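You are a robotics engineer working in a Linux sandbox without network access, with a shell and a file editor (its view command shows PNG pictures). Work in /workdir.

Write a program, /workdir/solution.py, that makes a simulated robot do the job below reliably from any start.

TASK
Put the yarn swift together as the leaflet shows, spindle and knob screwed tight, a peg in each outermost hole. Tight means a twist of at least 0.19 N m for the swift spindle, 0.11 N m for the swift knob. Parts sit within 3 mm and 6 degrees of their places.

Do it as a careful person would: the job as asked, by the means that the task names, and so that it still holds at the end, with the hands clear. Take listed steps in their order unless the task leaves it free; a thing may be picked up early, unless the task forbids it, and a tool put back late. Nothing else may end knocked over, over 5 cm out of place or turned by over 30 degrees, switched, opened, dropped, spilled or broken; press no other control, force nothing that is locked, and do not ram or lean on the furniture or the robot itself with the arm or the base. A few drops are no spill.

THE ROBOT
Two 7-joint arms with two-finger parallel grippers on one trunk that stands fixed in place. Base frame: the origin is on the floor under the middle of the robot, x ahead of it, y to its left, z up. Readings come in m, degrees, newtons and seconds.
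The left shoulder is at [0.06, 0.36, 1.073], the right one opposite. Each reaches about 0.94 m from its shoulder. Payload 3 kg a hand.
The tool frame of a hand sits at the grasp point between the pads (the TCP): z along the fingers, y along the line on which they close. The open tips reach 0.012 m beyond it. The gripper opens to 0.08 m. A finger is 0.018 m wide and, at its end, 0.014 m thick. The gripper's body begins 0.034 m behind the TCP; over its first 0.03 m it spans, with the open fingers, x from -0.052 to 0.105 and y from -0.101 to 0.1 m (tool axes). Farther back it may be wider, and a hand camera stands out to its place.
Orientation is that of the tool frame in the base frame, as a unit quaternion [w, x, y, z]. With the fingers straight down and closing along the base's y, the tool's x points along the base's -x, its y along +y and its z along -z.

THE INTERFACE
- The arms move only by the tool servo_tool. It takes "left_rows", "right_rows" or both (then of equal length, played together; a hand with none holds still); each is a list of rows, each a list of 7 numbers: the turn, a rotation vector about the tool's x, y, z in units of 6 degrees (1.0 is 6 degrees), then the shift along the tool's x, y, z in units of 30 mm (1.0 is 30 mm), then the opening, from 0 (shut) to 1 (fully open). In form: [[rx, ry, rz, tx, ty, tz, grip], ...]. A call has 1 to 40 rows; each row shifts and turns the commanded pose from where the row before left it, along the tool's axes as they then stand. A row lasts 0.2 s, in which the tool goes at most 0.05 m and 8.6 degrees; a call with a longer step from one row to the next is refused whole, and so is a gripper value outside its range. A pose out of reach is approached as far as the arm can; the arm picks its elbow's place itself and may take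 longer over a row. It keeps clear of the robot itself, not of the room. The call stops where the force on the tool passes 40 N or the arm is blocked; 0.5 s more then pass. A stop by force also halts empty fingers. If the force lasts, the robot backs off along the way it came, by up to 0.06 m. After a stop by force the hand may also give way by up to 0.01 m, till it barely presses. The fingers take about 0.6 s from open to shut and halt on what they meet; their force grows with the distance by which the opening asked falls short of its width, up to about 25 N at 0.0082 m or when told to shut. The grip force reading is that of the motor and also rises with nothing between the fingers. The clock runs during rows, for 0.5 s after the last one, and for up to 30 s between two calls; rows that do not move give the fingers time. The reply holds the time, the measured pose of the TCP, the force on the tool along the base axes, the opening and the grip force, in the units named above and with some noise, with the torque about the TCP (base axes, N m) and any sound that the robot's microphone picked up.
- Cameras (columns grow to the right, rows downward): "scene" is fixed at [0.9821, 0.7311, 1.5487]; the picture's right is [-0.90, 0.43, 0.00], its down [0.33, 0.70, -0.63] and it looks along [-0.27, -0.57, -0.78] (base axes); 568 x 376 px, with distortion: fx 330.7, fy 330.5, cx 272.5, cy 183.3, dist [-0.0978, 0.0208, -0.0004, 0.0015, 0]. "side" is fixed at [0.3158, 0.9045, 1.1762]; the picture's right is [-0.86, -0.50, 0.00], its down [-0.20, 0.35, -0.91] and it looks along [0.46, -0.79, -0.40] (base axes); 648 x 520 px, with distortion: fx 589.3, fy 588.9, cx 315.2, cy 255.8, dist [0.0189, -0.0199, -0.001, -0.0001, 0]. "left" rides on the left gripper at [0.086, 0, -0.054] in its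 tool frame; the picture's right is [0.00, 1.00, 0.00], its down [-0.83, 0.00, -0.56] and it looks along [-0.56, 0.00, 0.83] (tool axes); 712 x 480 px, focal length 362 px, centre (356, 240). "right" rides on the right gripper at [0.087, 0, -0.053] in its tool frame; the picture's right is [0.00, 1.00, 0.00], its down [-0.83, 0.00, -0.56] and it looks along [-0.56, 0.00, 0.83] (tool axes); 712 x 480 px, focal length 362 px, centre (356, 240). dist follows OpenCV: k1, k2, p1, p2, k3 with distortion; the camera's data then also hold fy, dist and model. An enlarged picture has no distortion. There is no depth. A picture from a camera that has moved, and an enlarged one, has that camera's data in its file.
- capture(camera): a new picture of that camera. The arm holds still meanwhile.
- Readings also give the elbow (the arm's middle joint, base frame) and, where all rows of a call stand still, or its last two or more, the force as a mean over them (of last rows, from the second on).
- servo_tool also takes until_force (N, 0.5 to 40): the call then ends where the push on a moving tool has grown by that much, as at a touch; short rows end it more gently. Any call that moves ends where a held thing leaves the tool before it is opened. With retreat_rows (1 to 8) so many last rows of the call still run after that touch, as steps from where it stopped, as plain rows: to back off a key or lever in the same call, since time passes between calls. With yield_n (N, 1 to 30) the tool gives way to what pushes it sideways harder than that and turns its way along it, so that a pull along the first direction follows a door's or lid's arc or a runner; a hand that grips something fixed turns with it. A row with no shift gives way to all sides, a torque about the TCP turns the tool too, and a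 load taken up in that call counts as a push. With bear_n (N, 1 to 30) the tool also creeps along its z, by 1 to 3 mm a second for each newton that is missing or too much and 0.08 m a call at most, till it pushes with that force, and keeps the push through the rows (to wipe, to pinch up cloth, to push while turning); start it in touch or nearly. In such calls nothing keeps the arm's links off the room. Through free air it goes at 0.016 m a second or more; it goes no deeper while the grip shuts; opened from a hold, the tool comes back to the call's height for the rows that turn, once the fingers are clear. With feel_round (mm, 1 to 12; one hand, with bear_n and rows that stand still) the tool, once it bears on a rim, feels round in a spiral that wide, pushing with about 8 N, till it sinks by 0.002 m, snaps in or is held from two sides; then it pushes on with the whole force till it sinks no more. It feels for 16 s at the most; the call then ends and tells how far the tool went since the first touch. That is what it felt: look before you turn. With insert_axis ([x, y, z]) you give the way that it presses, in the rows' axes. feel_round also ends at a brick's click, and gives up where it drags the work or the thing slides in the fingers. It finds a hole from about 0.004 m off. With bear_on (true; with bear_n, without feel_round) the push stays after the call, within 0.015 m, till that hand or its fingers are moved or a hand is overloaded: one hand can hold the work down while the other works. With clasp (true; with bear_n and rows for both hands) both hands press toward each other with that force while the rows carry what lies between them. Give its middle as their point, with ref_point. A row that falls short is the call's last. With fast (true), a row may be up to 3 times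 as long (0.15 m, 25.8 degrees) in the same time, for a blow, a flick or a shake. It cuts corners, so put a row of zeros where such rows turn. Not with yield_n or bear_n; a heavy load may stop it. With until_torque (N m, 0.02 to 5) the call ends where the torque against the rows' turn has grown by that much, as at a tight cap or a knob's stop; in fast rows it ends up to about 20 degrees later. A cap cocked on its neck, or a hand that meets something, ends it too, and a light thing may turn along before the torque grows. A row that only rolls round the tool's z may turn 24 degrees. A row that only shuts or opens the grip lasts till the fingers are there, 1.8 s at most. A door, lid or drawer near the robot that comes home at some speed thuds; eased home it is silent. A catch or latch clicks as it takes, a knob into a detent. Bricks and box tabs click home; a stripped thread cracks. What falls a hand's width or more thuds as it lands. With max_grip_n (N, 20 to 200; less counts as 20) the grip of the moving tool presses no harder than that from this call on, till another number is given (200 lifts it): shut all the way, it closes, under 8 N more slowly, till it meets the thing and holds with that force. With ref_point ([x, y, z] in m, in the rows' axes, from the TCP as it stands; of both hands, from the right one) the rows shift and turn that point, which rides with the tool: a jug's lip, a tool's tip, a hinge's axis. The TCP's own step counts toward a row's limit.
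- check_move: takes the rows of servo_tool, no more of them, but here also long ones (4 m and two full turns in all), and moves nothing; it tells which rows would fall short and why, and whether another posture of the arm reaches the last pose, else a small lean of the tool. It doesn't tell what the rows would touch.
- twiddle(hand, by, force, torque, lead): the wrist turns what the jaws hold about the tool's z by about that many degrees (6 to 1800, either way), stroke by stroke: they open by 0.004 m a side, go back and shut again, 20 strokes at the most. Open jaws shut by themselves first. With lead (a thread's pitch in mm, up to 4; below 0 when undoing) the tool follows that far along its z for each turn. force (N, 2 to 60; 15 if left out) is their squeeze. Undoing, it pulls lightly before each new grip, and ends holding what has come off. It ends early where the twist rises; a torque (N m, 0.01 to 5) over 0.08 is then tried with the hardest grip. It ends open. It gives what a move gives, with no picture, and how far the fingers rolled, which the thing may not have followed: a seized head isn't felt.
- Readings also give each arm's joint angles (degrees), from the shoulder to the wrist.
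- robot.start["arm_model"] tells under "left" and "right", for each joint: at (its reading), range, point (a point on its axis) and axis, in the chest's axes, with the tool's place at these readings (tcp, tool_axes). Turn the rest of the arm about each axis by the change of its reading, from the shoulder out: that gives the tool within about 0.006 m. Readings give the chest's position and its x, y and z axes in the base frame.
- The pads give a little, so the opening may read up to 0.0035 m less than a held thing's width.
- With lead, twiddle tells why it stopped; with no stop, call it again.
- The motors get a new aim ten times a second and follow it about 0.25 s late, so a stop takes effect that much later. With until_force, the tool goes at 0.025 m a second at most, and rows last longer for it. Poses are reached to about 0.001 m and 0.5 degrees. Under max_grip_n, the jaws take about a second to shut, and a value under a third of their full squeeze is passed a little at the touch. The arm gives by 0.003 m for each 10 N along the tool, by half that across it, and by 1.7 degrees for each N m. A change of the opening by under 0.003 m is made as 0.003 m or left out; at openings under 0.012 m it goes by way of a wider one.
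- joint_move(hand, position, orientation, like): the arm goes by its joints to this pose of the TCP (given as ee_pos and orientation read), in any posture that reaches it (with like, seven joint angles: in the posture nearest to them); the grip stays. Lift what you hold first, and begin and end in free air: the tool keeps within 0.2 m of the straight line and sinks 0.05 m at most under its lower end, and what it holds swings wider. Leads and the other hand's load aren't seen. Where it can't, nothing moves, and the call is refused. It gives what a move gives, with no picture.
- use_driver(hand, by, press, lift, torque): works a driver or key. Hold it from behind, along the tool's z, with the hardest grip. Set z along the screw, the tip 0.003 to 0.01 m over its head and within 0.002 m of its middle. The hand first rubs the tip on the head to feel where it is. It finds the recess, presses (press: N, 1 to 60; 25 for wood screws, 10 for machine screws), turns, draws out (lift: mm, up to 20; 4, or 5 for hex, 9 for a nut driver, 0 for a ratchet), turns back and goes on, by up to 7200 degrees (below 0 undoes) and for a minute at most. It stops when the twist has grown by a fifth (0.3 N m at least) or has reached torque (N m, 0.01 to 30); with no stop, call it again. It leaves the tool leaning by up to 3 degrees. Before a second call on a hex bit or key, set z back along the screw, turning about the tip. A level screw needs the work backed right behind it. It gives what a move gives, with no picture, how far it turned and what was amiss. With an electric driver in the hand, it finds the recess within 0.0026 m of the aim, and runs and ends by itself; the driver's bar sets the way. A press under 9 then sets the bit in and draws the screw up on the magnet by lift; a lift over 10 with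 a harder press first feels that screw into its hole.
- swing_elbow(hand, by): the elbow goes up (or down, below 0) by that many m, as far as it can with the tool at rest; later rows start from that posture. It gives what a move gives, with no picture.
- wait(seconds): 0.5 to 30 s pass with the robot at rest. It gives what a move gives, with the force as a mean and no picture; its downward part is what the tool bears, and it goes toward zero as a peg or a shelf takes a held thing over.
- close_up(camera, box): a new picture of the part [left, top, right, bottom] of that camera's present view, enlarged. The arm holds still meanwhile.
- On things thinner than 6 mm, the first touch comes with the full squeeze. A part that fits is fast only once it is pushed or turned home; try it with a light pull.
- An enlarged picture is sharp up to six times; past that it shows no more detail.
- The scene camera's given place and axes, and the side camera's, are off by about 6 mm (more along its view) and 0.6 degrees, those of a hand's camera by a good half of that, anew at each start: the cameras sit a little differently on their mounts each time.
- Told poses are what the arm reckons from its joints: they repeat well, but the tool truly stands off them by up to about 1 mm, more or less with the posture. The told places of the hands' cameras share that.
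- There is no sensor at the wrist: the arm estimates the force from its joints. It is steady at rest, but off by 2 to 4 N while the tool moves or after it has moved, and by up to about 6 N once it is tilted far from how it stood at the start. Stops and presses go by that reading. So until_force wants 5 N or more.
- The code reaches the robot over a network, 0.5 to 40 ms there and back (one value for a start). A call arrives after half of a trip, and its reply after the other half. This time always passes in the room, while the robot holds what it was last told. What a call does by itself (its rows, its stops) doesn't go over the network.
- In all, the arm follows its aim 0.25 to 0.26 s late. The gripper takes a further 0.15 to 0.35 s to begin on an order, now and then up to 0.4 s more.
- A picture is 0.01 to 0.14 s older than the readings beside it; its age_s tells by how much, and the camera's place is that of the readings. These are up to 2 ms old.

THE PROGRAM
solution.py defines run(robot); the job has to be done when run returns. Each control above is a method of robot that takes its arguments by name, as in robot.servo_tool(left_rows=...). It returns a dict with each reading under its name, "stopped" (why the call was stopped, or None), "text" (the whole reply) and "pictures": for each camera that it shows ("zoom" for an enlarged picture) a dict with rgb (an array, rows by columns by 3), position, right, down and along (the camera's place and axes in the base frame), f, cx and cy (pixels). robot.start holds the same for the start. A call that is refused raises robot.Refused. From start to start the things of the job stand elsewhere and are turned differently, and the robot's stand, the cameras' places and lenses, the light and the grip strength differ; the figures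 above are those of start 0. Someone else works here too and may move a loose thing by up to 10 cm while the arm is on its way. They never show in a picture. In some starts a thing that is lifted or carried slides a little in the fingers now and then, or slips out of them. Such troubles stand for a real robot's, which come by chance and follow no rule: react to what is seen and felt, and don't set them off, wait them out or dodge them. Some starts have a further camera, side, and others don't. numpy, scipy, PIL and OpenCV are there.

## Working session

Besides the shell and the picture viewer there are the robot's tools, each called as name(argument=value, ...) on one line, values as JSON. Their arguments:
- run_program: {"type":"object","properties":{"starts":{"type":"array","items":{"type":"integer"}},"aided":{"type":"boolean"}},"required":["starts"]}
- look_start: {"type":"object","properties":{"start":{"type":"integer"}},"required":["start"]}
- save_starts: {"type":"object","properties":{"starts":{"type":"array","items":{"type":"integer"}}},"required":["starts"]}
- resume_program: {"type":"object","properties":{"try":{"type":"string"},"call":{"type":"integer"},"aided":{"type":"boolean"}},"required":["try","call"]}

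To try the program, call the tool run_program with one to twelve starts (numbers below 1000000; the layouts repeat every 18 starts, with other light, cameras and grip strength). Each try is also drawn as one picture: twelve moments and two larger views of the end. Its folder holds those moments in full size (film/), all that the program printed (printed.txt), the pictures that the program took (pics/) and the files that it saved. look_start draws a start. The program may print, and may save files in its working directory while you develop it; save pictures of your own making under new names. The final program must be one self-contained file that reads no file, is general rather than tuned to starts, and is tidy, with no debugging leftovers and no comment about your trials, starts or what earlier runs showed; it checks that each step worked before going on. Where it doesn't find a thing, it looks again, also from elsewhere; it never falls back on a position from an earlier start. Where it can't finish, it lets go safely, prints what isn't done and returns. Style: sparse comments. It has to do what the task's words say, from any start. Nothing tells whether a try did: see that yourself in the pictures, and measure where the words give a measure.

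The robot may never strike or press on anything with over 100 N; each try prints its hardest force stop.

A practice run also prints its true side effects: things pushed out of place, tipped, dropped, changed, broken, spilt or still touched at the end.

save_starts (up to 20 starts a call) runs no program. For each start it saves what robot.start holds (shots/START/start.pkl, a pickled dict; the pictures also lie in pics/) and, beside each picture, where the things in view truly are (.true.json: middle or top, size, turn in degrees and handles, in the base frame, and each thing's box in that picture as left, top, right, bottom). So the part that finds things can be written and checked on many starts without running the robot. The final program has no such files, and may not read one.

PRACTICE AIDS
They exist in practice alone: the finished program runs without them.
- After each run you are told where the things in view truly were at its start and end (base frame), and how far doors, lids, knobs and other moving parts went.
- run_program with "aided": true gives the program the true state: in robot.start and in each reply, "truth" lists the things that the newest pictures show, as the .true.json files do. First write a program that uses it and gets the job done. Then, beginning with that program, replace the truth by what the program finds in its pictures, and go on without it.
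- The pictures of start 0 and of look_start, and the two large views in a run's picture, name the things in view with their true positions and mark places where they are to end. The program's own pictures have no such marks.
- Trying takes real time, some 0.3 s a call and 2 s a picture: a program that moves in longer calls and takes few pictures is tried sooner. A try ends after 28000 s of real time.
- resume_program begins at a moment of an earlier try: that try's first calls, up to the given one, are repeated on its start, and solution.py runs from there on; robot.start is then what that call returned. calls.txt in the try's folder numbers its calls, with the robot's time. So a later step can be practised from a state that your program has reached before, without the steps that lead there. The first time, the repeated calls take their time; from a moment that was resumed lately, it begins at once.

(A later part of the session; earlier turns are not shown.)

```bash
cd /workdir; ls; ls dev dev/src; cat dev/pegs.py; cat dev/src/f_job.py
```

```text
__pycache__
dev
pics
runs
shots
solution.py
start0
view
dev:
build.sh
calib.py
ed.py
exp1.py
exp2.py
exp3.py
exp4.py
exp5.py
exp6.py
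kin.py
layouts.py
lib0.py
lim.py
logged.py
mates.py
off.py
pegs.py
replay.py
sheet.py
short.sh
src
src_025
src_027
src_028
src_028pre
src_030
src_031
src_034
stress.py
strokes.sh
t1.py
t10.py
t11.py
t12.py
t13.py
t14.py
t15.py
t16.py
t17.py
t18.py
t19.py
t2.py
t20.py
t21.py
t22.py
t23.py
t24.py
t25.py
t26.py
t27.py
t28.py
t29.py
t3.py
t30.py
t31.py
t32.py
t33.py
t34.py
t35.py
t36.py
t37.py
t38.py
t39.py
t4.py
t40.py
t41.py
t42.py
t43.py
t44.py
t45.py
t46.py
t47.py
t5.py
t6.py
t7.py
t8.py
t9.py
tr.sh
tr2.sh
wrap.py

dev/src:
a_geom.py
b_see.py
b_see2.py
c_arm.py
d_plan.py
e_scene.py
f_job.py
import sys,pickle,glob,os,numpy as np
def load_all(path):
    out=[]; f=open(path,'rb')
    while True:
        try: out.append(pickle.load(f))
        except EOFError: return out
for run in sys.argv[1:]:
    R=load_all(f'{run}/replies.pkl')[1:]
    T=[r[2]['truth'] for r in R if r[2].get('truth')]
    if not T: continue
    last={}
    for t in T[-9:]:
        for x in t:
            if x['name']=='yarn peg':
                key=[k for k in last if isinstance(k,tuple) and np.hypot(k[0]-x['centre'][0],k[1]-x['centre'][1])<0.05]
                for k in key: del last[k]
                last[tuple(x['centre'][:2])]=x
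            else: last[x['name']]=x
    print(os.path.basename(run),'pegs tilt',[v.get('tilt') for k,v in last.items() if isinstance(k,tuple)],{k:last[k].get('tilt') for k in ('lower arm','upper arm','swift knob','swift spindle','spacer ring') if k in last})


# ---------------------------------------------------------------- the job

STROKE = 255  # degrees that the wrist turns in one go: an odd number of half facets
RECEIVE = turn(X, -60) @ turn(Z, -90) @ DOWN


class Job:
    def __init__(self, robot):
        self.left, self.right = self.arms = Arm(robot, 'left'), Arm(robot, 'right')
        self.scene, self.surveys, self.calibrated = Scene(self.arms), 0, set()
        self.move, self.cleared = None, []  # the move that is being made, and the parts laid aside for this step

    # ---- moving about

    def travel(self, arm, goal, opening=None, alone=True):
        """Goes to the pose over all that is in the way, as low as is safe."""
        for other in self.arms:
            if alone and other is not arm:
                self.park(other)
        arm.lift_elbow()
        boxes = fingers(max(arm.opening, opening or 0)) + PALM
        for droop in (-7, 7) if arm.load else ():
            boxes += placed(arm.load.shape.bulk, turn(Y, droop) @ arm.held)
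        for z in np.arange(min(arm.T[2, 3], goal[2, 3]), TOP + 0.36, 0.012):
            a, b = (shift(z=max(0, z - T[2, 3])) @ T for T in (arm.T, goal))
            way = np.array(arm.path(a, b, 0.025 if arm.load else 0.04))
            if self.scene.board.T is None:
                if z > TOP + 0.25:
                    break
            elif min(gaps(way, boxes, self.scene.obstacles(arm.load)).min(), lowest(way, boxes).min() - TOP) > 0.016:
                break
        if opening is not None:
            arm.grip = min(1.0, opening / 0.08)
        stopped = arm.follow(arm.path(arm.T, a, 0.025) + list(way) + arm.path(b, goal, 0.025))
        if not stopped and arm.off(goal) > 3 * MM:
            stopped = arm.go(goal)
        if stopped or arm.off(goal) > 6 * MM:
            if not arm.load and not arm.rise(max(0, TOP + 0.25 - arm.T[2, 3])) and arm.T[2, 3] > TOP + 0.22:
                arm.unwind()
            raise Trouble(f'the {arm.side} hand did not get where it was to go')

    def park(self, arm):
        if arm.off(arm.rest) > 0.03:
            self.travel(arm, arm.rest, alone=False)
        if np.abs(arm.joints[[2, 4]]).max() > 0.6:
            arm.unwind()

    def descend(self, arm, goal):
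        """Brings the open hand down round a part."""
        arm.go(shift(z=0.03) @ goal, 0.02)
        for height in (0.008, 0):
            if arm.go(shift(z=height) @ goal, 0.004, until_force=8) and arm.off(goal) > 2 * MM:
                raise Trouble('the fingers met something on their way down')

    def survey(self):
        """Looks at the whole board with both hands; each time from somewhat other places."""
        views, (dx, dy) = [], [(0, 0), (0.04, 0.04), (0.02, -0.04), (0.07, 0)][self.surveys % 4]
        self.surveys += 1
        for arm, (y0, y1) in zip(self.arms, ((0.33, 0.46), (-0.03, -0.19))):
            ahead = flat(0.61 + dx, y0 + dy, 1.06) @ turn(Y, 4 + 140 * dx)
            for stop in (ahead, flat(0.73 - dx, y1 + dy, 1.02, -90 * arm.sign)):
                self.travel(arm, stop @ DOWN, 0.08)
                arm.jaws(0.08)
                views += arm.look()
                if calibrate(views[-1]) > 0.7:
                    self.calibrated.add(arm)
        if len(self.calibrated) < 2:
            raise Trouble('a hand camera does not show the fingers clearly')
        self.scene.take_in(views)
        return views

    # ---- planning

    def meeting(self):
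        """The left hand's pose when it takes the spindle over."""
        return shift(*self.scene.board.p + (-0.12, -0.07, 0.145)) @ RECEIVE

    def stroke_start(self, arm, T):
        """The upright pose at T's place, with the pads on T's facets, from which the wrist can turn a whole stroke."""
        roll = arm.mid_roll(shift(*T[:3, 3]) @ DOWN) + STROKE / 2
        return shift(*T[:3, 3]) @ turn(Z, roll + wrap(heading(T) - roll, 30)) @ DOWN

    def seat_table(self, arm, part, seats):
        """Like table, for the part's seats. Threaded parts need an upright hand, or else the other hand."""
        scene, grips, obstacles = self.scene, GRIPS[part.kind], self.scene.obstacles(part)
        if part.kind not in THREAD:
            cost, poses = scene.table(arm, 'peg hole' if part.kind == 'peg' else part.kind, seats, grips, obstacles)
            return cost + [grip.blindness() if part.kind in BARS else 0 for grip in grips], poses
        cost, poses = np.full((1, len(grips)), np.inf), np.zeros((1, len(grips), 4, 4))
        for i, grip in enumerate(grips):
            if grip.tilt == 0:
                poses[0, i] = self.stroke_start(arm, seats[0] @ grip.T)
                cost[0, i] = arm.strain(poses[0, i])[0] + grip.cost
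            elif part.kind == 'spindle' and arm is self.right and grip.width == COLLAR_GRIP.width:
                spindle = self.meeting() @ inv(SHAFT.T)
                T = min((spindle @ turn(Z, a) @ grip.T for a in (0, 180)), key=lambda T: T[2, 2])
                taker = placed(fingers(SHAFT.open) + PALM, self.meeting())
                room = gaps(T[None], fingers(grip.open) + PALM, taker + obstacles)[0]
                poses[0, i], cost[0, i] = T, arm.strain(T)[0] + 4 * (1 - room / 0.03) ** 2 if room > 3 * MM else np.inf
        return cost, poses

    def route(self, part, seats, aside=False):
        """The first move on the best way to a seat. Where needed (or with aside) the way leads over free places."""
        scene, grips = self.scene, GRIPS[part.kind]
        rows = [[scene.table(arm, part.kind, [part.T], grips, scene.obstacles(part)) for arm in self.arms],
                [self.seat_table(arm, part, seats) for arm in self.arms]]
        direct = min((here[0] + there[0]).min() for here, there in zip(*rows))
        places = scene.free_places(part) if aside or direct > 16 else []
        if aside and stands(part.T):
            places = scene.sockets(part.kind) or places
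        if places:
            later = scene.ghosts('foot', 'lower arm', 'upper arm') if part.kind == 'knob' else scene.ghosts('foot')
            obstacles = scene.obstacles(part) + bulk([p for p in later if p.kind != part.kind])
            rows.append([scene.table(arm, part.kind, places, grips, obstacles) for arm in self.arms])
        cost, poses = (np.concatenate([np.concatenate([t[i] for t in row], 1) for row in rows]) for i in (0, 1))
        left = np.r_[np.inf, np.zeros(len(seats)), np.full(len(places), np.inf)]
        for _ in range(2):
            left[1:] = np.minimum(left, 6 + (cost + (cost + left[:, None]).min(0)).min(1))[1:]
        if aside:
            left[1:1 + len(seats)] = np.inf
        total = cost[0] + cost + left[:, None]
        goal, i = np.unravel_index(total.argmin(), total.shape)
        return Move(total[goal, i], self.arms[i // len(grips)], grips[i % len(grips)], poses[0, i], poses[goal, i],
                    goal <= len(seats))

    def hindrance(self, part, seats):
        """A loose part that keeps the hand off this one, lies where it is to go, or couldn't be taken later."""
        scene = self.scene
        others = [p for p in scene.loose if p is not part and p.T is not None and self.cleared.count(p) < 2]
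        best, sockets = (self.route(part, seats).cost, None), scene.sockets('peg')
        for other in others if best[0] > 19 else ():
            cost, was = scene.reach(other, scene.obstacles(other)) + 6, other.T
            if cost < min(best[0], 25) and (not stands(was) or other.kind == 'peg' and sockets):
                other.T = sockets[0] if stands(was) else None
                best = min(best, (cost + self.route(part, seats).cost, other), key=lambda b: b[0])
                other.T = was
        if best[1]:
            return best[1]
        ghosts = bulk(scene.ghosts(*{'foot': ['foot'], 'lower arm': ['lower arm', 'upper arm']}.get(part.kind, [])))
        for other in others if ghosts else ():
            if gaps(other.T[None], other.shape.bulk, ghosts)[0] < 8 * MM:
                return other
            near = other.kind not in BARS and norm(other.p - scene.base.p) < 0.3
            if near and scene.reach(other, scene.obstacles(other, part) + ghosts) > 8:
                return other
        return None

    # ---- taking and placing

    def fetch(self, part, seats, aside=False):
        """Picks the part up and returns the move that it is held for."""
        scene, looks = self.scene, 0
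        while True:
            self.move = move = self.route(part, seats, aside)
            if np.isinf(move.cost):
                self.make_room(part)
                raise Trouble(f'there is no way to take the {part.kind}')
            arm, hover = move.arm, shift(z=LIFT) @ move.pick
            if looks and arm.off(hover) < 0.012:
                break
            self.travel(arm, hover, move.grip.open)
            views, looks = arm.look(), looks + 1
            core = carry(part.T, COLOURS[part.kind][1])
            hidden = part.kind not in BARS and views[0].open_to(core, scene.parts(part)).mean() < 0.5
            lost = not hidden and relocate(part, views, scene.parts()) < 0.55
            if lost or looks > 4 or norm(part.p - part.lay[:3, 3]) > 0.025:
                raise Trouble(f'the {part.kind} is not where it was')
            part.lay = part.T
        self.descend(arm, move.pick)
        arm.clamp(move.grip.width)
        x, _, z = (inv(arm.T) @ move.pick)[:3, 3]
        arm.load, arm.held, arm.grasp, arm.taken = part, shift(x, 0, z) @ inv(move.grip.T), move.grip, arm.T
        arm.rise(0.025)
        return move

    def make_room(self, part):
        """Gets the swift out of the way of a part that can't be taken, or else pushes the part aside."""
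        scene, swift, best = self.scene, self.scene.stand + self.scene.rotor, (np.inf,)
        dx = scene.home[0] + 0.025 * np.sign(scene.base.p[0] - part.p[0]) - scene.base.p[0]
        moves = [(a, STILL) for a in (0, 22, -22, 45, -45) if scene.rotor or not a]
        for slide in (np.array([dx, s * dy]) for s in (-1, 1) for dy in (0.04, 0.09, 0.14, 0.19)):
            way = np.array([shift(*k * slide) for k in (0.2, 0.4, 0.6, 0.8, 1)])
            clear = gaps(way, bulk(swift), bulk(scene.parts(*swift))).min() > MM
            if clear and abs(scene.base.p[1] + slide[1] - scene.home[1]) < 0.21:
                moves.append((0, slide))
        for degrees, slide in moves:
            with scene.suppose(degrees, slide):
                crowding = 60 - 300 * gaps(part.T[None], part.shape.bulk, bulk(swift), 0.1)[0]
                cost = min(scene.reach(part, scene.obstacles(part)), crowding)
            cost += 30 * norm(slide) + 5 * bool(degrees or slide.any())
            best = min(best, (cost, degrees, slide), key=lambda b: b[0])
        if best[1] or best[2].any():
            self.shove(*best[1:])
        elif not stands(part.T):
            self.rake(part)

    def rake(self, part):
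        """Pushes the part toward the open and toward the robot, with the fingers shut."""
        scene, corners, starts, pushes, merits = self.scene, carry(part.T, part.shape.corners), [], [], []
        obstacles = scene.obstacles(part) + bulk([scene.board] * int(overhang(scene.board, part.p) > 0))
        low, high = corners[:, 2].min(), corners[:, 2].max()
        heights = low + 4 * MM, high - 4.5 * MM
        if on_edge(part.kind, part.T):  # it is to fall face up
            aims = [(part.p + k * part.T[:3, 0], -part.T[:3, 2]) for k in (-0.08, -0.04, 0.04, 0.08)]
            heights = heights[1:]
        elif part.kind in BARS:
            end, (along, across) = part.shape.corners[:, 0].max() - 0.02, part.T[:3, :2].T
            aims = [(part.p + k * end * along, s * across) for s in (-1, 1) for k in np.linspace(-1.05, 1.05, 9)]
            aims += [(part.p - s * end * along, s * along) for s in (-1, 1)]
        else:
            thick = 0.7 * corners[corners[:, 2] > high - MM].mean(0) + 0.3 * part.p
            aims = [(thick, turn(Z, a)[:3, 0]) for a in range(0, 360, 20)]
        for aim, way in aims:
            way, toward = unit(way * (1, 1, 0)), unit(scene.board.p - (0.08, 0, 0) - part.p)
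            room = gaps(np.array([shift(*0.015 * k * way) @ part.T for k in range(4)]), part.shape.bulk, obstacles)
            if room[1] < room[0] - 3 * MM and room[3] < 0.02 or part.p[0] + 0.05 * way[0] > max(0.8, part.p[0] + 0.015):
                continue
            merit = 100 * room.sum() + 5 * way @ toward - 30 * norm(aim - part.p)
            hands = np.array([turn(Z, a + np.degrees(np.arctan2(way[1], way[0]))) @ turn(Y, tilt) @ DOWN
                              for a in range(0, 360, 30) for tilt in range(-45, 46, 15)])
            for back, z in itertools.product((0.03, 0.034, 0.038, 0.045), heights):
                for T, under in zip(hands, lowest(hands, fingers(0))):
                    starts.append(shift(*(aim - back * way - 0.008 * T[:3, 2])[:2], z - under) @ T)
                    pushes.append(shift(*(back + 0.025) * way))
                    merits.append(merit - 200 * (z - low))
        if not starts:
            raise Trouble(f'the {part.kind} is hemmed in')
        starts, pushes = np.array(starts), np.array(pushes)
        arm, i = self.cheapest([pushes @ starts], 0, scene.obstacles(part),
                               lambda arm: scene.costs(arm, starts, 0, scene.obstacles()) - merits)
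        self.travel(arm, shift(z=LIFT) @ starts[i], 0)
< truncated lines 352-414 >
...taker.go(goal @ shift(z=-0.08))
                raise Trouble('the hands met in passing the spindle')
        try:
            taker.clamp(SHAFT.width)
        except Trouble:
            taker.jaws(0.03)
            taker.go(goal @ shift(z=-0.08))
            raise
        giver.release(0.05)
        taker.load, taker.held, taker.grasp, taker.taken = part, inv(SHAFT.T), SHAFT, DOWN
        giver.go(giver.T @ shift(z=-0.07))
        self.park(giver)

    def align(self, arm, seat_shows=True):
        """Looks at the held part and its seat together."""
        scene, part = self.scene, arm.load
        end = part.shape.corners[part.shape.corners[:, 2] < (-0.03 if part.kind == 'peg' else 0.012)]
        if part.kind in BARS:
            end = SIGNS * (0.025, 0.025, 0.011)
        detail = np.vstack([carry(part.T, end), carry(shift(z=min(ENTRY[part.kind], 0.02)) @ scene.seat_of(part), end)])
        views = arm.look() if part.kind == 'foot' else arm.look(detail)
        self.check_load(arm, views)
        if seat_shows:
            scene.track(views)

    def over_seat(self, arm, height):
        return self.scene.seat_of(arm.load) @ shift(z=height) @ inv(arm.held)

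    def sink(self, arm, goal, stir):
        """Lowers the hand to the goal; with stir, in circles of that radius. Returns whether it got there."""
        for _ in range(2):
            way = arm.path(arm.T, goal, 0.3 * MM if stir else 1.5 * MM)
            radii = stir * np.minimum(1, np.minimum(np.arange(len(way)), np.arange(len(way))[::-1]) / 5)
            way = [shift(r * np.cos(0.9 * i), r * np.sin(0.9 * i)) @ T for i, (r, T) in enumerate(zip(radii, way))]
            if not arm.follow(way, until_force=7 if stir else 5) or arm.T[2, 3] < goal[2, 3] + 3 * MM:
                return True
        return False

    def mate(self, arm, place):
        """Brings the held part down on its seat, or on the start of its thread."""
        scene, part = self.scene, arm.load
        entry, end = ENTRY[part.kind], THREAD.get(part.kind, 0)
        hides_seat = part.kind in BARS
        beside = 0.05 * np.sign(place[:3, 1] @ (arm.pivots[0] - place[:3, 3])) * hides_seat
        for stir in (0, 1.2 * MM, 1.8 * MM, 1.2 * MM):
            self.travel(arm, shift(z=entry + 0.025) @ place @ shift(y=beside))
            self.align(arm)
            goal = self.over_seat(arm, end)[None]
            room = gaps(goal, fingers(arm.grasp.open - 6 * MM) + PALM, scene.obstacles(part))[0]
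            if room < 0 or lowest(goal, fingers(arm.grasp.width) + PALM)[0] < TOP - MM:
                raise Trouble(f'the {part.kind} has turned between the fingers')
            arm.go(self.over_seat(arm, entry + 0.016), 0.015)
            arm.go(self.over_seat(arm, entry + 0.008), 0.004)
            if arm.off(self.over_seat(arm, entry + 0.008)) > 4 * MM:
                raise Trouble(f'the {part.kind} cannot be brought over its place')
            self.align(arm, not hides_seat)
            arm.go(self.over_seat(arm, entry + 0.004), 0.003)
            arm.settle(self.over_seat(arm, entry + 0.002))
            self.sink(arm, self.over_seat(arm, end - (0.0015 if end else 0.0005)), stir)
            self.align(arm)
            if scene.seated(part, end + (MM if end else 2 * MM), 4 * (part.kind in BARS)):
                return
            arm.rise(entry + 0.02 - scene.misfit(part)[1])
            scene.arrange()
            place = self.over_seat(arm, 0)
        raise Trouble(f'the {part.kind} does not go into its place')

    def gauge(self, arm, part, degrees=3):
        """Looks where a part that was let go sits on the swift. Returns its height over its seat."""
        scene, height = self.scene, self.scene.misfit(part)[1]
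        views = arm.look(carry(part.T, SIGNS * 0.025 if part.kind in BARS else part.shape.corners))
        scene.track(views, 5, degrees)
        seat, facets, best = scene.seat_of(part) @ shift(z=height), 15 * (part.kind in THREAD), (0.0, None)
        sigma = (1, 1, 0.7, 0.5, 0.5, 1) if part.kind in BARS else (1, 1, 1.5, 1.5, 1.5, 1 + facets)
        for turned_ in (0, 10, -10) if facets else (0,):
            part.T = seat @ turn(Z, turned_)
            score = share(best_fit([part], views, scene.parts(), sigma, (2.5, 2.5, 3, 0, 0, 0)))
            best = max(best, (score, part.T), key=lambda b: b[0])
        if best[0] < 0.5:
            raise Trouble(f'the {part.kind} has not stayed on the swift')
        part.T = part.lay = best[1]
        return scene.misfit(part)[1]

    # ---- screwing

    def twist_on(self, arm, axis, degrees, step, press, **options):
        """Turns the hand clockwise about the upright through axis, pressed down by press.

        Returns how far it turned, and by how much the torque grew."""
        arm.follow([shift(z=-press * k) @ arm.T for k in (0.5, 1, 1)])
        start, torque, angles = arm.T, arm.torque, np.linspace(0, degrees, int(np.ceil(degrees / step)) + 1)[1:]
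        arm.follow([shift(z=-a / 360 * MM) @ about(axis, turn(Z, -a)) @ start for a in angles], **options)
        return (heading(start @ inv(arm.T)) + 30) % 360 - 30, arm.torque - torque

    def facet(self, part):
        return heading(inv(self.scene.base.T) @ part.T)

    def screw(self, arm, part, grip):
        """Screws the part down in strokes that stop at a rise of the twist.

        Such a stop backs off a little, so the last stroke is a short one that goes on and fails to turn the part."""
        scene, firm = self.scene, False
        for _ in range(30):
            facet, base = self.facet(part), heading(scene.base.T)
            if not arm.load:
                arm.settle(self.stroke_start(arm, scene.seat_of(part) @ shift(z=scene.misfit(part)[1]) @ grip.T))
                arm.clamp(grip.width)
            axis = carry(arm.T, X * carry(inv(arm.T), part.p if arm.load else scene.base.p))
            if firm:
                turned_, torque = self.twist_on(arm, axis, 20, 3, 2.5 * MM)
            else:
                turned_, torque = self.twist_on(arm, axis, STROKE, 7.5, 2 * MM, until_torque=0.25)
            arm.release(grip.open)
            part.T = shift(z=-turned_ / 720 * MM) @ about(part.p, turn(Z, -turned_)) @ part.T
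            goal = self.stroke_start(arm, part.T @ grip.T)
            arm.go(shift(*goal[:3, 3]) @ turn(Z, arm.angles(arm.T)[0]) @ DOWN)
            arm.roll(arm.angles(goal)[0] - arm.angles(arm.T)[0])
            down, moved = self.gauge(arm, part, 10) < 1.6 * MM, facet - self.facet(part)
            resisted = part.kind == 'spindle' or torque > 0.15 or wrap(base - heading(scene.base.T)) > 2
            if firm and down and resisted and abs(wrap(moved - 3, 30)) < 6:
                arm.rise(LIFT)
                return
            firm = down and (abs(wrap(moved - turned_, 30)) > 4 or not firm and turned_ < STROKE - 10)
        raise Trouble(f'the {part.kind} does not go down its thread')

    def tighten(self, part):
        """The smooth shaft slips too soon: holds the base down by the collar and turns that till the fingers slip."""
        scene, press = self.scene, 5 * MM
        for _ in range(10):
            starts = np.array([scene.seat_of(part) @ turn(Z, a) @ COLLAR_GRIP.T for a in range(0, 360, 30)])
            sweep = [about(part.p, turn(Z, -a)) @ starts for a in (0, 22, 45)]
            arm, i = self.cheapest(sweep, COLLAR_GRIP.open, scene.obstacles(part))
            seat = scene.seat_of(part)
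            self.travel(arm, shift(z=LIFT) @ starts[i], COLLAR_GRIP.open)
            self.gauge(arm, part)
            facet, base = self.facet(part), heading(scene.base.T)
            arm.shunned.append(starts[i])
            onto_facets = flat(*scene.seat_of(part)[:3, 3], wrap(heading(part.T) - heading(seat), 30))
            self.descend(arm, onto_facets @ shift(*-seat[:3, 3]) @ starts[i])
            arm.clamp(COLLAR_GRIP.width)
            turned_ = self.twist_on(arm, part.p, 45, 3, press)[0]
            arm.release(COLLAR_GRIP.open)
            arm.rise(LIFT)
            height = self.gauge(arm, part, 10)
            if abs(wrap(heading(scene.base.T) - base)) > 8:
                press = min(press + 2 * MM, 9 * MM)
            elif height < 1.5 * MM and turned_ > 35 and abs(wrap(self.facet(part) - facet, 30)) < 6:
                return
        raise Trouble('the spindle does not get tight')

    # ---- moving the swift

    def shove(self, degrees, slide=STILL):
        """Pushes the rotor round, or slides the whole swift, with one of its bars between the fingers."""
        scene = self.scene
        scene.arrange()
        bars, moving = scene.rotor[:2] or scene.stand[:2], scene.rotor + scene.stand * (not degrees)
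        width = np.ptp(bars[0].shape.corners[:, 1])
        grips = [Grip(width / MM, s * x, 6, tilt) for s in (-1, 1) for x in (60, 80, 100) for tilt in (0, -15, 15)]
        starts = np.array([T @ grip.T for b in bars for T in alike(b.kind, b.T) for grip in grips])
        opening = grips[0].open
        crowded = np.where(gaps(starts, fingers(opening) + PALM, scene.obstacles(*bars)) > 4 * MM, 0, np.inf)

        def way(angle):
            steps = np.linspace(0, 1, int(abs(angle) / 3 + norm(slide) / 0.006) + 2)
            return [shift(*k * slide) @ about(scene.base.p, turn(Z, k * angle)) for k in steps]

        sweep = [T @ starts for T in way(degrees)[::5] + way(degrees)[-1:]]
        arm, i = self.cheapest(sweep, opening, scene.obstacles(*moving), lambda arm: crowded)
        slack = 1.5 * np.sign(degrees)
        held, aim = inv(bars[0].T) @ starts[i], scene.spin() + degrees + slack
        self.travel(arm, shift(z=LIFT) @ starts[i], opening)
        scene.track(arm.look())
        start = bars[0].T @ held
        self.descend(arm, start)
        arm.jaws(width + 3 * MM if degrees else 0)
        arm.follow([T @ start for T in way(wrap(aim - scene.spin()) if degrees else 0)])
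        scene.displace(wrap(arm.angles(arm.T)[0] - arm.angles(start)[0]), STILL if degrees else (arm.T - start)[:2, 3])
        arm.jaws(opening)
        arm.rise(LIFT)
        scene.track(arm.look(), 8, 8)
        scene.arrange()

    def offer_hole(self, peg):
        """Turns the rotor by quarters while that brings a free hole into much easier reach."""
        for _ in range(2):
            options = []
            for degrees in (0, -90, 90, -180, 180):
                with self.scene.suppose(degrees):
                    cost = self.route(peg, self.scene.seats('peg')).cost
                options.append((cost + abs(degrees) / 18, abs(degrees), degrees))
                if options[0][0] < 7:
                    break
            if not min(options)[2]:
                break
            self.shove(np.clip(min(options)[2], -90, 90))

    # ---- the steps

    def step(self):
        """Does the next thing that is to be done, and checks it."""
        scene = self.scene
        scene.arrange()
        kind = scene.loose[0].kind
        known = [p for p in scene.loose if p.kind == kind and p.T is not None]
        if not known:
            raise Trouble(f'the {kind} was not found')
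        part = min(known, key=lambda p: (not scene.seated(p), lean(p.T) > 20, p.p[0]))
        if scene.seated(part, THREAD.get(kind, 0)):
            arm, grip = self.left, GRIPS[kind][0]
            if kind in THREAD:
                self.travel(arm, shift(z=LIFT) @ self.stroke_start(arm, part.T @ grip.T), grip.open)
                self.gauge(arm, part)
                self.descend(arm, self.stroke_start(arm, part.T @ grip.T))
        else:
            if kind == 'peg':
                self.offer_hole(part)
            seats = scene.seats(kind)
            other = self.hindrance(part, seats)
            move = self.fetch(other, scene.seats(other.kind) or [other.T], True) if other else self.fetch(part, seats)
            arm, grip, place = move.arm, move.grip, move.place
            if not move.seat:
                self.cleared.append(arm.load)
                self.lay_down(arm, place @ inv(grip.T))
                if len(self.cleared) > 5:
                    raise Trouble(f'there is no good way to take the {kind}')
                return
            if kind == 'spindle' and grip is not SHAFT:
                self.hand_over(move)
                arm, grip, place = self.left, SHAFT, self.stroke_start(self.left, seats[0] @ SHAFT.T)
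            self.mate(arm, place)
            if kind not in THREAD:
                arm.release(grip.open)
                part.T = scene.seat_of(part)
                arm.rise(LIFT)
                self.gauge(arm, part)
                if not scene.seated(part):
                    raise Trouble(f'the {kind} is not down in its place')
        if kind in THREAD:
            self.screw(arm, part, grip)
        if kind == 'spindle':
            self.tighten(part)
        scene.add(part)
        self.move, self.cleared, self.left.shunned, self.right.shunned = None, [], [], []

    def finish(self):
        """Turns the rotor in line with the feet, as the leaflet shows it, and looks whether all pegs still stand."""
        scene = self.scene
        if norm(scene.home - scene.base.p[:2]) > 0.035:
            self.shove(0, scene.home - scene.base.p[:2])
        for _ in range(4):
            if abs(wrap(scene.spin(), 180)) > 1.5:
                self.shove(-wrap(scene.spin(), 180))
        views = self.survey()
        for peg in scene.rotor[2:]:
            if recognise(Part('peg', peg.T), views, scene.parts(peg), 3) < 0.4:
                scene.rotor.remove(peg)
                scene.loose.append(peg)
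        if scene.loose or abs(wrap(scene.spin(), 180)) > 4:
            raise Trouble('the swift is not as the leaflet shows it')

    def let_go(self):
        """Frees both hands without dropping anything."""
        if self.move:
            self.move.arm.shunned += [self.move.pick, self.move.place]
            self.move = None
        for arm in self.arms:
            if arm.load:
                self.put_back(arm)
            elif arm.T[2, 3] < TOP + 0.2:
                arm.jaws(min(0.08, arm.opening + 0.012))
                arm.rise(LIFT)


def run(robot):
    job, failures, lost, done = Job(robot), Counter(), True, False
    while not done and failures[len(job.scene.loose)] < 8:
        try:
            if lost:
                job.let_go()
                job.survey()
                lost = False
            if job.scene.loose:
                job.step()
            else:
                job.finish()
                done = True
        except (Trouble, robot.Refused) as trouble:
            print(f'Trying again: {trouble}.')
            failures[len(job.scene.loose)] += 1
            lost = True
    with suppress(Trouble, robot.Refused):
        job.let_go()
    for arm in job.arms:
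        with suppress(Trouble, robot.Refused):
            job.park(arm)
    if not done:
        print('Not done:', ', '.join(part.kind for part in job.scene.loose) or 'lining the rotor up with the feet')
```

```bash
cd /workdir; sed -n 235,305p dev/src/f_job.py; cat dev/src/e_scene.py
```

```text
        arm.go(pushes[i] @ starts[i], 0.004, until_force=10)
        arm.rise(LIFT)

    def cheapest(self, sweep, opening, obstacles, extra=lambda arm: 0):
        """Chooses the arm and the start for a move; sweep gives all starts' poses at each stage of that move."""
        cost = np.array([extra(arm) + sum(self.scene.costs(arm, poses, opening, obstacles) for poses in sweep)
                         for arm in self.arms])
        side, i = np.unravel_index(cost.argmin(), cost.shape)
        if np.isinf(cost[side, i]):
            raise Trouble('neither hand can get to the work')
        return self.arms[side], i

    def check_load(self, arm, views):
        if self.scene.refit_load(arm, views) < 0.5:
            raise Trouble(f'the {arm.load.kind} is not to be seen between the fingers')

    def lay_down(self, arm, place):
        """Lays the held part down in this pose."""
        part = arm.load
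        self.travel(arm, shift(z=0.04) @ place @ inv(arm.held))
        if part.kind not in BARS:
            self.scene.refit_load(arm, arm.look())
            place = pose((swing(part.T[:3, 2], place[:3, 2]) @ part.T)[:3, :3], place[:3, 3])
        goal = place @ inv(arm.held)
        goal[2, 3] += max(-0.5 * MM, TOP - lowest(goal[None], fingers(arm.grasp.open) + PALM)[0])
        arm.go(shift(z=0.015) @ goal, 0.01)
        if not stands(place):
            arm.go(goal, 0.002, until_force=8)
        elif not self.sink(arm, goal, 1.2 * MM):
            arm.shunned.append(goal)
            arm.rise(0.02)
            raise Trouble(f'the {part.kind} does not go into the rack')
        arm.release(arm.grasp.open)
        part.T = part.lay = place
        arm.rise(LIFT)

    def put_back(self, arm):
        """Lays the held part down where it came from or on a free place; failing that, with the hand as it took it."""
        scene, part = self.scene, arm.load
        places = [part.lay] + scene.sockets(part.kind) + scene.free_places(part)
        places = np.vstack([alike(part.kind, T) for T in places])
        cost = scene.costs(arm, places @ inv(arm.held), arm.grasp.open, scene.obstacles(part))
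        cost += 15 * norm(places[:, :3, 3] - part.lay[:3, 3], axis=1)
        R = arm.taken @ arm.held
        self.lay_down(arm, places[cost.argmin()] if np.isfinite(cost.min())
                      else pose(R[:3, :3], [*part.lay[:2, 3], rest_height(part.kind, R)]))

    def hand_over(self, move):
        giver, taker, part = self.right, self.left, self.right.load
        self.travel(giver, move.place)
        self.check_load(giver, giver.look(carry(part.T, part.shape.corners)))
        spindle = self.meeting() @ inv(SHAFT.T)
        goal = pose((swing(part.T[:3, 2], spindle[:3, 2]) @ part.T)[:3, :3], spindle[:3, 3]) @ inv(giver.held)
        if gaps(goal[None], fingers(giver.grasp.open) + PALM, placed(fingers(0.03) + PALM, self.meeting()))[0] < MM:
            raise Trouble('the spindle has turned between the fingers')
        giver.settle(goal)
        self.travel(taker, shift(y=0.08) @ self.meeting() @ shift(z=-0.07), 0.03, alone=False)
        goal = shift(*carry(part.T, SHAFT.T[:3, 3])) @ swing(spindle[:3, 2], part.T[:3, 2]) @ RECEIVE
        taker.go(goal @ shift(z=-0.05))
        for back in (0.01, 0):
            if taker.go(goal @ shift(z=-back), 0.005, until_force=8):
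                taker.go(goal @ shift(z=-0.08))
                raise Trouble('the hands met in passing the spindle')
        try:
            taker.clamp(SHAFT.width)
        except Trouble:
            taker.jaws(0.03)
            taker.go(goal @ shift(z=-0.08))
            raise
        giver.release(0.05)
        taker.load, taker.held, taker.grasp, taker.taken = part, inv(SHAFT.T), SHAFT, DOWN


# ---------------------------------------------------------------- what stands where

STEPS = ('foot', 'spindle', 'ring', 'lower arm', 'upper arm', 'knob', 'peg', 'peg', 'peg', 'peg')
HEIGHT = {'foot': 0, 'spindle': 0.0329, 'ring': 0.035, 'lower arm': 0.054, 'upper arm': 0.054, 'knob': 0.075}
ENTRY = {'foot': 0.022, 'spindle': 0.016, 'ring': 0.0465, 'lower arm': 0.0265, 'upper arm': 0.018, 'knob': 0.008,
         'peg': 0.013}  # height over its seat at which a part first meets the swift
THREAD = {'spindle': 0.0045, 'knob': 0.007}
ROTOR = ('lower arm', 'upper arm', 'peg')
STILL = np.zeros(2)


class Scene:
    def __init__(self, arms):
        self.arms, self.board, self.rack, self.base = arms, Part('board'), Part('rack'), Part('base')
        self.stand, self.rotor, self.loose = [self.base], [], [Part(kind) for kind in STEPS]
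        self.home = None  # where the base first lay

    def parts(self, *but):
        return [p for p in (self.rack, *self.stand, *self.rotor, *self.loose) if p.T is not None and p not in but]

    def obstacles(self, *but):
        """The parts, and round the board the room that the leaflet and other things on the table may take."""
        slope = self.board.T @ shift(0.215, 0, -0.01) @ turn(Y, 32)
        return (bulk(self.parts(*but)) + placed([span(-400, 400, 390, 600, -9, 38)], self.board.T)
                + placed([span(0, 99, -450, 450, 0, 340)], slope))

    def costs(self, arm, poses, opening, obstacles):
        """What it costs to bring the hand down to each of the poses; infinite where that can't be done."""
        hand, cost = fingers(opening) + PALM, np.full(len(poses), np.inf)
        floor = np.where(overhang(self.board, poses[:, :3, 3]) > 0, TABLE, TOP)
        at = np.flatnonzero((poses[:, 2, 2] < -0.55) & (lowest(poses, hand) > floor + 0.8 * MM))
        strain = arm.strain(poses[at])
        at, strain = at[np.isfinite(strain)], strain[np.isfinite(strain)]
        T = poses[at]
        room = np.min([gaps(shift(z=z) @ T, hand, obstacles, 0.015) for z in (0, LIFT / 2, LIFT)], 0)
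        room[gaps(T, hand, bulk([self.board]), MM) < 0.8 * MM] = 0
        twisted = apart(T, arm.T)
        away = np.minimum(1, norm(T[:, :2, 3] - arm.T[:2, 3], axis=1) / 0.04 + 2 * twisted) + 0.1 * twisted
        awkward = 4 * (1 + T[:, 2, 2]) + 8 * np.abs(T[:, 2, 1]) + 4 * (1 - room / 0.015) ** 2
        blind = 4 * (gaps(T, SIGHT, obstacles, MM) < 0)
        failed = sum(1.5 * (apart(T, S) < 0.6) * (norm(T[:, :3, 3] - S[:3, 3], axis=1) < 0.012) for S in arm.shunned)
        cost[at] = np.where(room > 2.5 * MM, strain + awkward + away + blind + failed, np.inf)
        return cost

    def table(self, arm, kind, places, grips, obstacles):
        """For each place of the part and each grip, the cost of the best tool pose, and that pose."""
        poses = np.array([alike(kind, T) for T in places])[:, None] @ np.array([grip.T for grip in grips])[:, None]
        cost = np.zeros(poses.shape[:3])
        for opening in {grip.open for grip in grips}:
            at = [grip.open == opening for grip in grips]
            cost[:, at] = self.costs(arm, poses[:, at].reshape(-1, 4, 4), opening, obstacles).reshape(cost[:, at].shape)
        best = np.take_along_axis(poses, cost.argmin(2)[..., None, None, None], 2)[:, :, 0]
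        return cost.min(2) + [grip.cost / 2 for grip in grips], best

    def reach(self, part, obstacles):
        """The least that it costs to take the part where it lies."""
        return min(self.table(arm, part.kind, [part.T], GRIPS[part.kind], obstacles)[0].min() for arm in self.arms)

    def arrange(self):
        """Sets the swift level, and its rotor on the spindle."""
        for group, z in ((self.stand, 0.011), (self.rotor, 0.065)):
            if group:
                fix = flat(*self.base.p[:2], TOP + z, heading(group[0].T)) @ inv(group[0].T)
                for part in group:
                    part.T = fix @ part.T

    def displace(self, degrees, slide):
        """Turns the rotor, and slides the whole swift."""
        spun = about(self.base.p, turn(Z, degrees))
        for part in self.stand + self.rotor:
            part.T = shift(*slide) @ (spun @ part.T if part in self.rotor else part.T)

    @contextmanager
    def suppose(self, degrees, slide=STILL):
        self.displace(degrees, slide)
        yield
        self.displace(-degrees, -slide)

    def spin(self):
        return heading(inv(self.base.T) @ self.rotor[0].T) if self.rotor else 0.0

    def seats(self, kind):
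        if kind == 'peg':
            holes = [bar_.T @ shift(x, 0, 0.041) for bar_ in self.rotor[:2] for x in (-0.16, 0.16)]
            return [T for T in holes if all(norm(T[:3, 3] - peg.p) > 0.03 for peg in self.rotor[2:])]
        return [self.base.T @ flat(0, 0, HEIGHT[kind], {'foot': 90, 'upper arm': 90 + self.spin()}.get(kind, 0))]

    def seat_of(self, part):
        """The free seat nearest to the part, turned as the part is, as far as the seat allows."""
        seat = min(self.seats(part.kind), key=lambda T: norm(T[:3, 3] - part.p))
        if part.kind in BARS:
            return max(alike(part.kind, seat), key=lambda T: T[:3, 0] @ part.T[:3, 0])
        return pose((swing(part.T[:3, 2], seat[:3, 2]) @ part.T)[:3, :3], seat[:3, 3])

    def misfit(self, part):
        """How far the part is beside and over its seat, and turned from it (degrees)."""
        off = inv(self.seat_of(part)) @ part.T
        return norm(off[:2, 3]), off[2, 3], np.degrees(Rotation.from_matrix(off[:3, :3]).magnitude())

    def seated(self, part, height=0.0, slack=0):
        """Whether the part is on its seat, or at most that high over it and turned by slack degrees more."""
        beside, over, turned_ = self.misfit(part)
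        return (beside < (2.2 if part.kind in THREAD else 5) * MM and -5 * MM < over < height + 2 * MM
                and turned_ < slack + (3 if part.kind in BARS else 6))

    def add(self, part):
        self.arrange()
        part.T = self.seat_of(part)
        self.loose.remove(part)
        (self.rotor if part.kind in ROTOR else self.stand).append(part)

    def ghosts(self, *kinds):
        return [Part(kind, self.seats(kind)[0]) for kind in kinds if any(p.kind == kind for p in self.loose)]

    def sockets(self, kind):
        """Poses in the rack's free holes."""
        if kind not in ('peg', 'spindle'):
            return []
        holes = [self.rack.T @ shift(x * MM, 0, {'peg': 0.045, 'spindle': 0.0384}[kind]) for x in SOCKETS]
        low = [part for part in self.parts(self.rack) if part.p[2] < holes[0][2, 3] + 0.02]
        return [T for T in holes if all(norm(T[:2, 3] - part.p[:2]) > 0.02 for part in low)]

    def free_places(self, part):
        """Poses in which the part could be laid down on the board, clear of all else and of the swift to be."""
        kind, tilt = part.kind, {'spindle': 102, 'peg': 87, 'knob': 90}.get(part.kind, 0)
        turns = [turn(Z, a) @ turn(Y, tilt) for a in range(0, 360 if tilt else 180, 45)]
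        if kind in ('ring', 'knob'):
            turns = [np.eye(4)] + (turns if kind == 'knob' and lean(part.T) > 60 else [])
        grid = itertools.product(np.arange(-0.15, 0.11, 0.05), np.arange(-0.25, 0.31, 0.05), [0])
        spots = carry(self.board.T, np.array(list(grid)))
        poses = np.array([shift(*spot[:2], rest_height(kind, R)) @ R for spot in spots for R in turns])
        poses = poses[[overhang(self.board, carry(T, part.shape.corners)).max() == 0 for T in poses]]
        room = gaps(poses, part.shape.bulk, self.obstacles(part) + bulk(self.ghosts('foot') * (kind != 'foot')), 0.06)
        best = np.argsort(norm(poses[:, :2, 3] - self.board.p[:2] + (0.12, 0.08), axis=1) - 5 * room)
        return list(poses[[i for i in best if room[i] > 0.015][:12 * len(turns) + 12]])

    def refit(self, views, reach=5, degrees=3):
        """Fits the swift to the views. Returns how well it fits where its parts are to be seen."""
        self.arrange()
        others, wide = self.parts(), (reach, reach, 0, 0, 0, degrees)
        hits = [best_fit(self.stand + self.rotor, views, others, (3, 3, 1.5, 0.25, 0.25, 2), wide)]
        if self.rotor:
            spun, tipped = (1.5, 1.5, 0, 0, 0, 10), (0, 0, 0, 4, 4, 3)
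            play = (1.5, 1.5, 0.7, 0.2, 0.2, 3) if self.stand[-1].kind == 'knob' else (1.5, 1.5, 1.5, 0.7, 0.7, 3)
            hits = [best_fit(self.rotor, views, others, play, spun, tipped),
                    best_fit(self.stand, views, others, (1, 1, 1, 0.2, 0.2, 2), spun)]
        elif len(self.stand) > 1:  # the foot has play in its notch
            groups = self.stand[1:2], self.stand[:1] + self.stand[2:]
            hits = [fit(Body(group, (0.3, 0.3, 0.05, 0.02, 0.02, 0.2)), views, others, (4, 3))[1] for group in groups]
        return share(np.concatenate(hits), 40)

    def track(self, views, reach=5, degrees=3):
        """Follows the swift from where it was, further afield if it doesn't fit there."""
        group, best = self.stand + self.rotor, (0.0, None)
        before = [part.T for part in group]
        for turned_, wider in ((0, 0), (0, 10), (-15, 4), (-30, 4)):
            if best[0] < 0.62:
                put(group, about(before[0][:3, 3], turn(Z, turned_)) @ np.array(before))
                score = self.refit(views, reach + wider, max(degrees, 8 * bool(wider))) - 0.05 * bool(wider)
                best = max(best, (score, [part.T for part in group]), key=lambda b: b[0])
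        put(group, best[1] if best[0] > 0.5 else before)
        if best[0] <= 0.5:
            raise Trouble('the swift is not where it was')

    def find_swift(self, views):
        """Finds the swift as far as it is built: where it was, or else wherever there is a walnut bar."""
        group, before, best = self.stand + self.rotor, self.base.T, (0.0, None)
        shape = np.array([inv(before) @ part.T for part in group])
        spots = patches('base', views, self.loose, self.board, (0.26, 0.04), np.arange(0, 180, 2), 2)
        starts = [before] + [flat(*p, before[2, 3], heading(before) + wrap(a - heading(before), 90)) for p, a in spots]
        for spin, start in itertools.product((0, 20, -20, 40, -40, 60, -60, 80, -80) if self.rotor else (0,), starts):
            if best[0] < 0.75:
                put(group, [start @ turn(Z, spin * (part in self.rotor)) @ T for part, T in zip(group, shape)])
                self.refit(views, 20, 10)
                best = max(best, (self.refit(views), [part.T for part in group]), key=lambda b: b[0])
        put(group, best[1] if best[0] > 0.55 else before @ shape)
        if best[0] <= 0.55:
            raise Trouble('the swift was not found')

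    def refit_load(self, arm, views):
        """Finds how the part lies between the fingers. Returns how well it fits."""
        part, others, tool = arm.load, self.parts(), views[0].tool
        frame = tool @ turn(Y, np.degrees(np.arctan2(arm.held[0, 2], arm.held[2, 2])))
        best, facets = (0.0, tool @ arm.held), 15 * (part.kind in THREAD)
        for slide, pivot_, good in ((0, 0, 1), (5, 0, 0.85), (14, 0, 0.7), *((6, a, 0.62) for a in (14, -14, 28, -28))):
            if best[0] < good:
                part.T = tool @ turn(Y, pivot_) @ arm.held
                search(Body([part], (9,) * 6, frame), views[:1], others, (slide, 0, slide, 0, min(2 * slide, 12), 0))
                search(Body([part], (9,) * 6, part.T), views, others, (0, 0, 0, 0, 0, facets))
                body = Body([part], (1.5, 0.3, 1.5, 0.7, 2, 0.7 + facets), frame)
                score = agreement(part, *refine(body, views, others))
                best = max(best, (score - slide / 200 - abs(pivot_) / 500, part.T), key=lambda b: b[0])
        arm.held = inv(tool) @ best[1]
        part.T = arm.T @ arm.held
        return best[0]

    def find(self, part, views):
        """Finds a loose part anew, unless it is still where it was."""
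        if part.T is None or recognise(part, views, self.parts(), 8) < 0.78:
            part.T, seats = None, []
            if part.kind == self.loose[0].kind and part is not self.base:
                seats = [seat @ shift(z=THREAD.get(part.kind, 0) / 2) for seat in self.seats(part.kind)]
            best, finder = (0.6, None), find_bar if part.kind in BARS else find_small
            for level in LEVELS:
                if best[0] < 0.7:
                    sockets = self.sockets(part.kind) + seats if level == 0 else []
                    for score, T in finder(part.kind, views, self.parts(), self.board, sockets, level):
                        propped = gaps(T[None], part.shape.bulk, bulk(self.parts()))[0] < 4 * MM
                        if level == 0 or propped or on_edge(part.kind, T):
                            best = max(best, (score - 0.05 * bool(level), T), key=lambda b: b[0])
            part.T = best[1]
        part.lay = part.T

    def take_in(self, views):
        """Brings all places up to date from pictures of the whole board."""
        if self.board.T is None:
            self.board.T = find_board(views)
            self.rack.T = self.board.T @ shift(y=-0.33)
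            body = Body([self.board, self.rack], (20, 20, 0.1, 0.01, 0.01, 2))
            search(body, views, [], (20, 20, 0, 0, 0, 1))
            if share(fit(body, views, [], (8, 6, 4, 3))[1]) < 0.35:
                self.board.T = self.rack.T = None
                raise Trouble('the board was not found')
        grid = np.array([(x, y, 0) for x in np.arange(-0.18, 0.19, 0.02) for y in np.arange(-0.3, 0.36, 0.02)])
        wood = carry(self.board.T, grid)
        for arm in self.arms:
            own = [view for view in views if view.arm is arm]
            colours = [view.sample(view.rgb, view.project(wood[view.open_to(wood, [])])[0][None])[0] for view in own]
            arm.white = np.median(np.vstack(colours), 0) if own else arm.white
        for view in views:
            anchor(view, [self.board, self.rack], self.parts())
        if len(self.stand) == 1:
            self.find(self.base, views)
        else:
            self.find_swift(views)
        if self.base.T is None:
            raise Trouble('the base was not found')
        self.home = self.base.p[:2] if self.home is None else self.home
        self.arrange()
        for part in sorted(self.loose, key=lambda p: (p.kind not in BARS, p.kind != 'peg')):
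            self.find(part, views)
```

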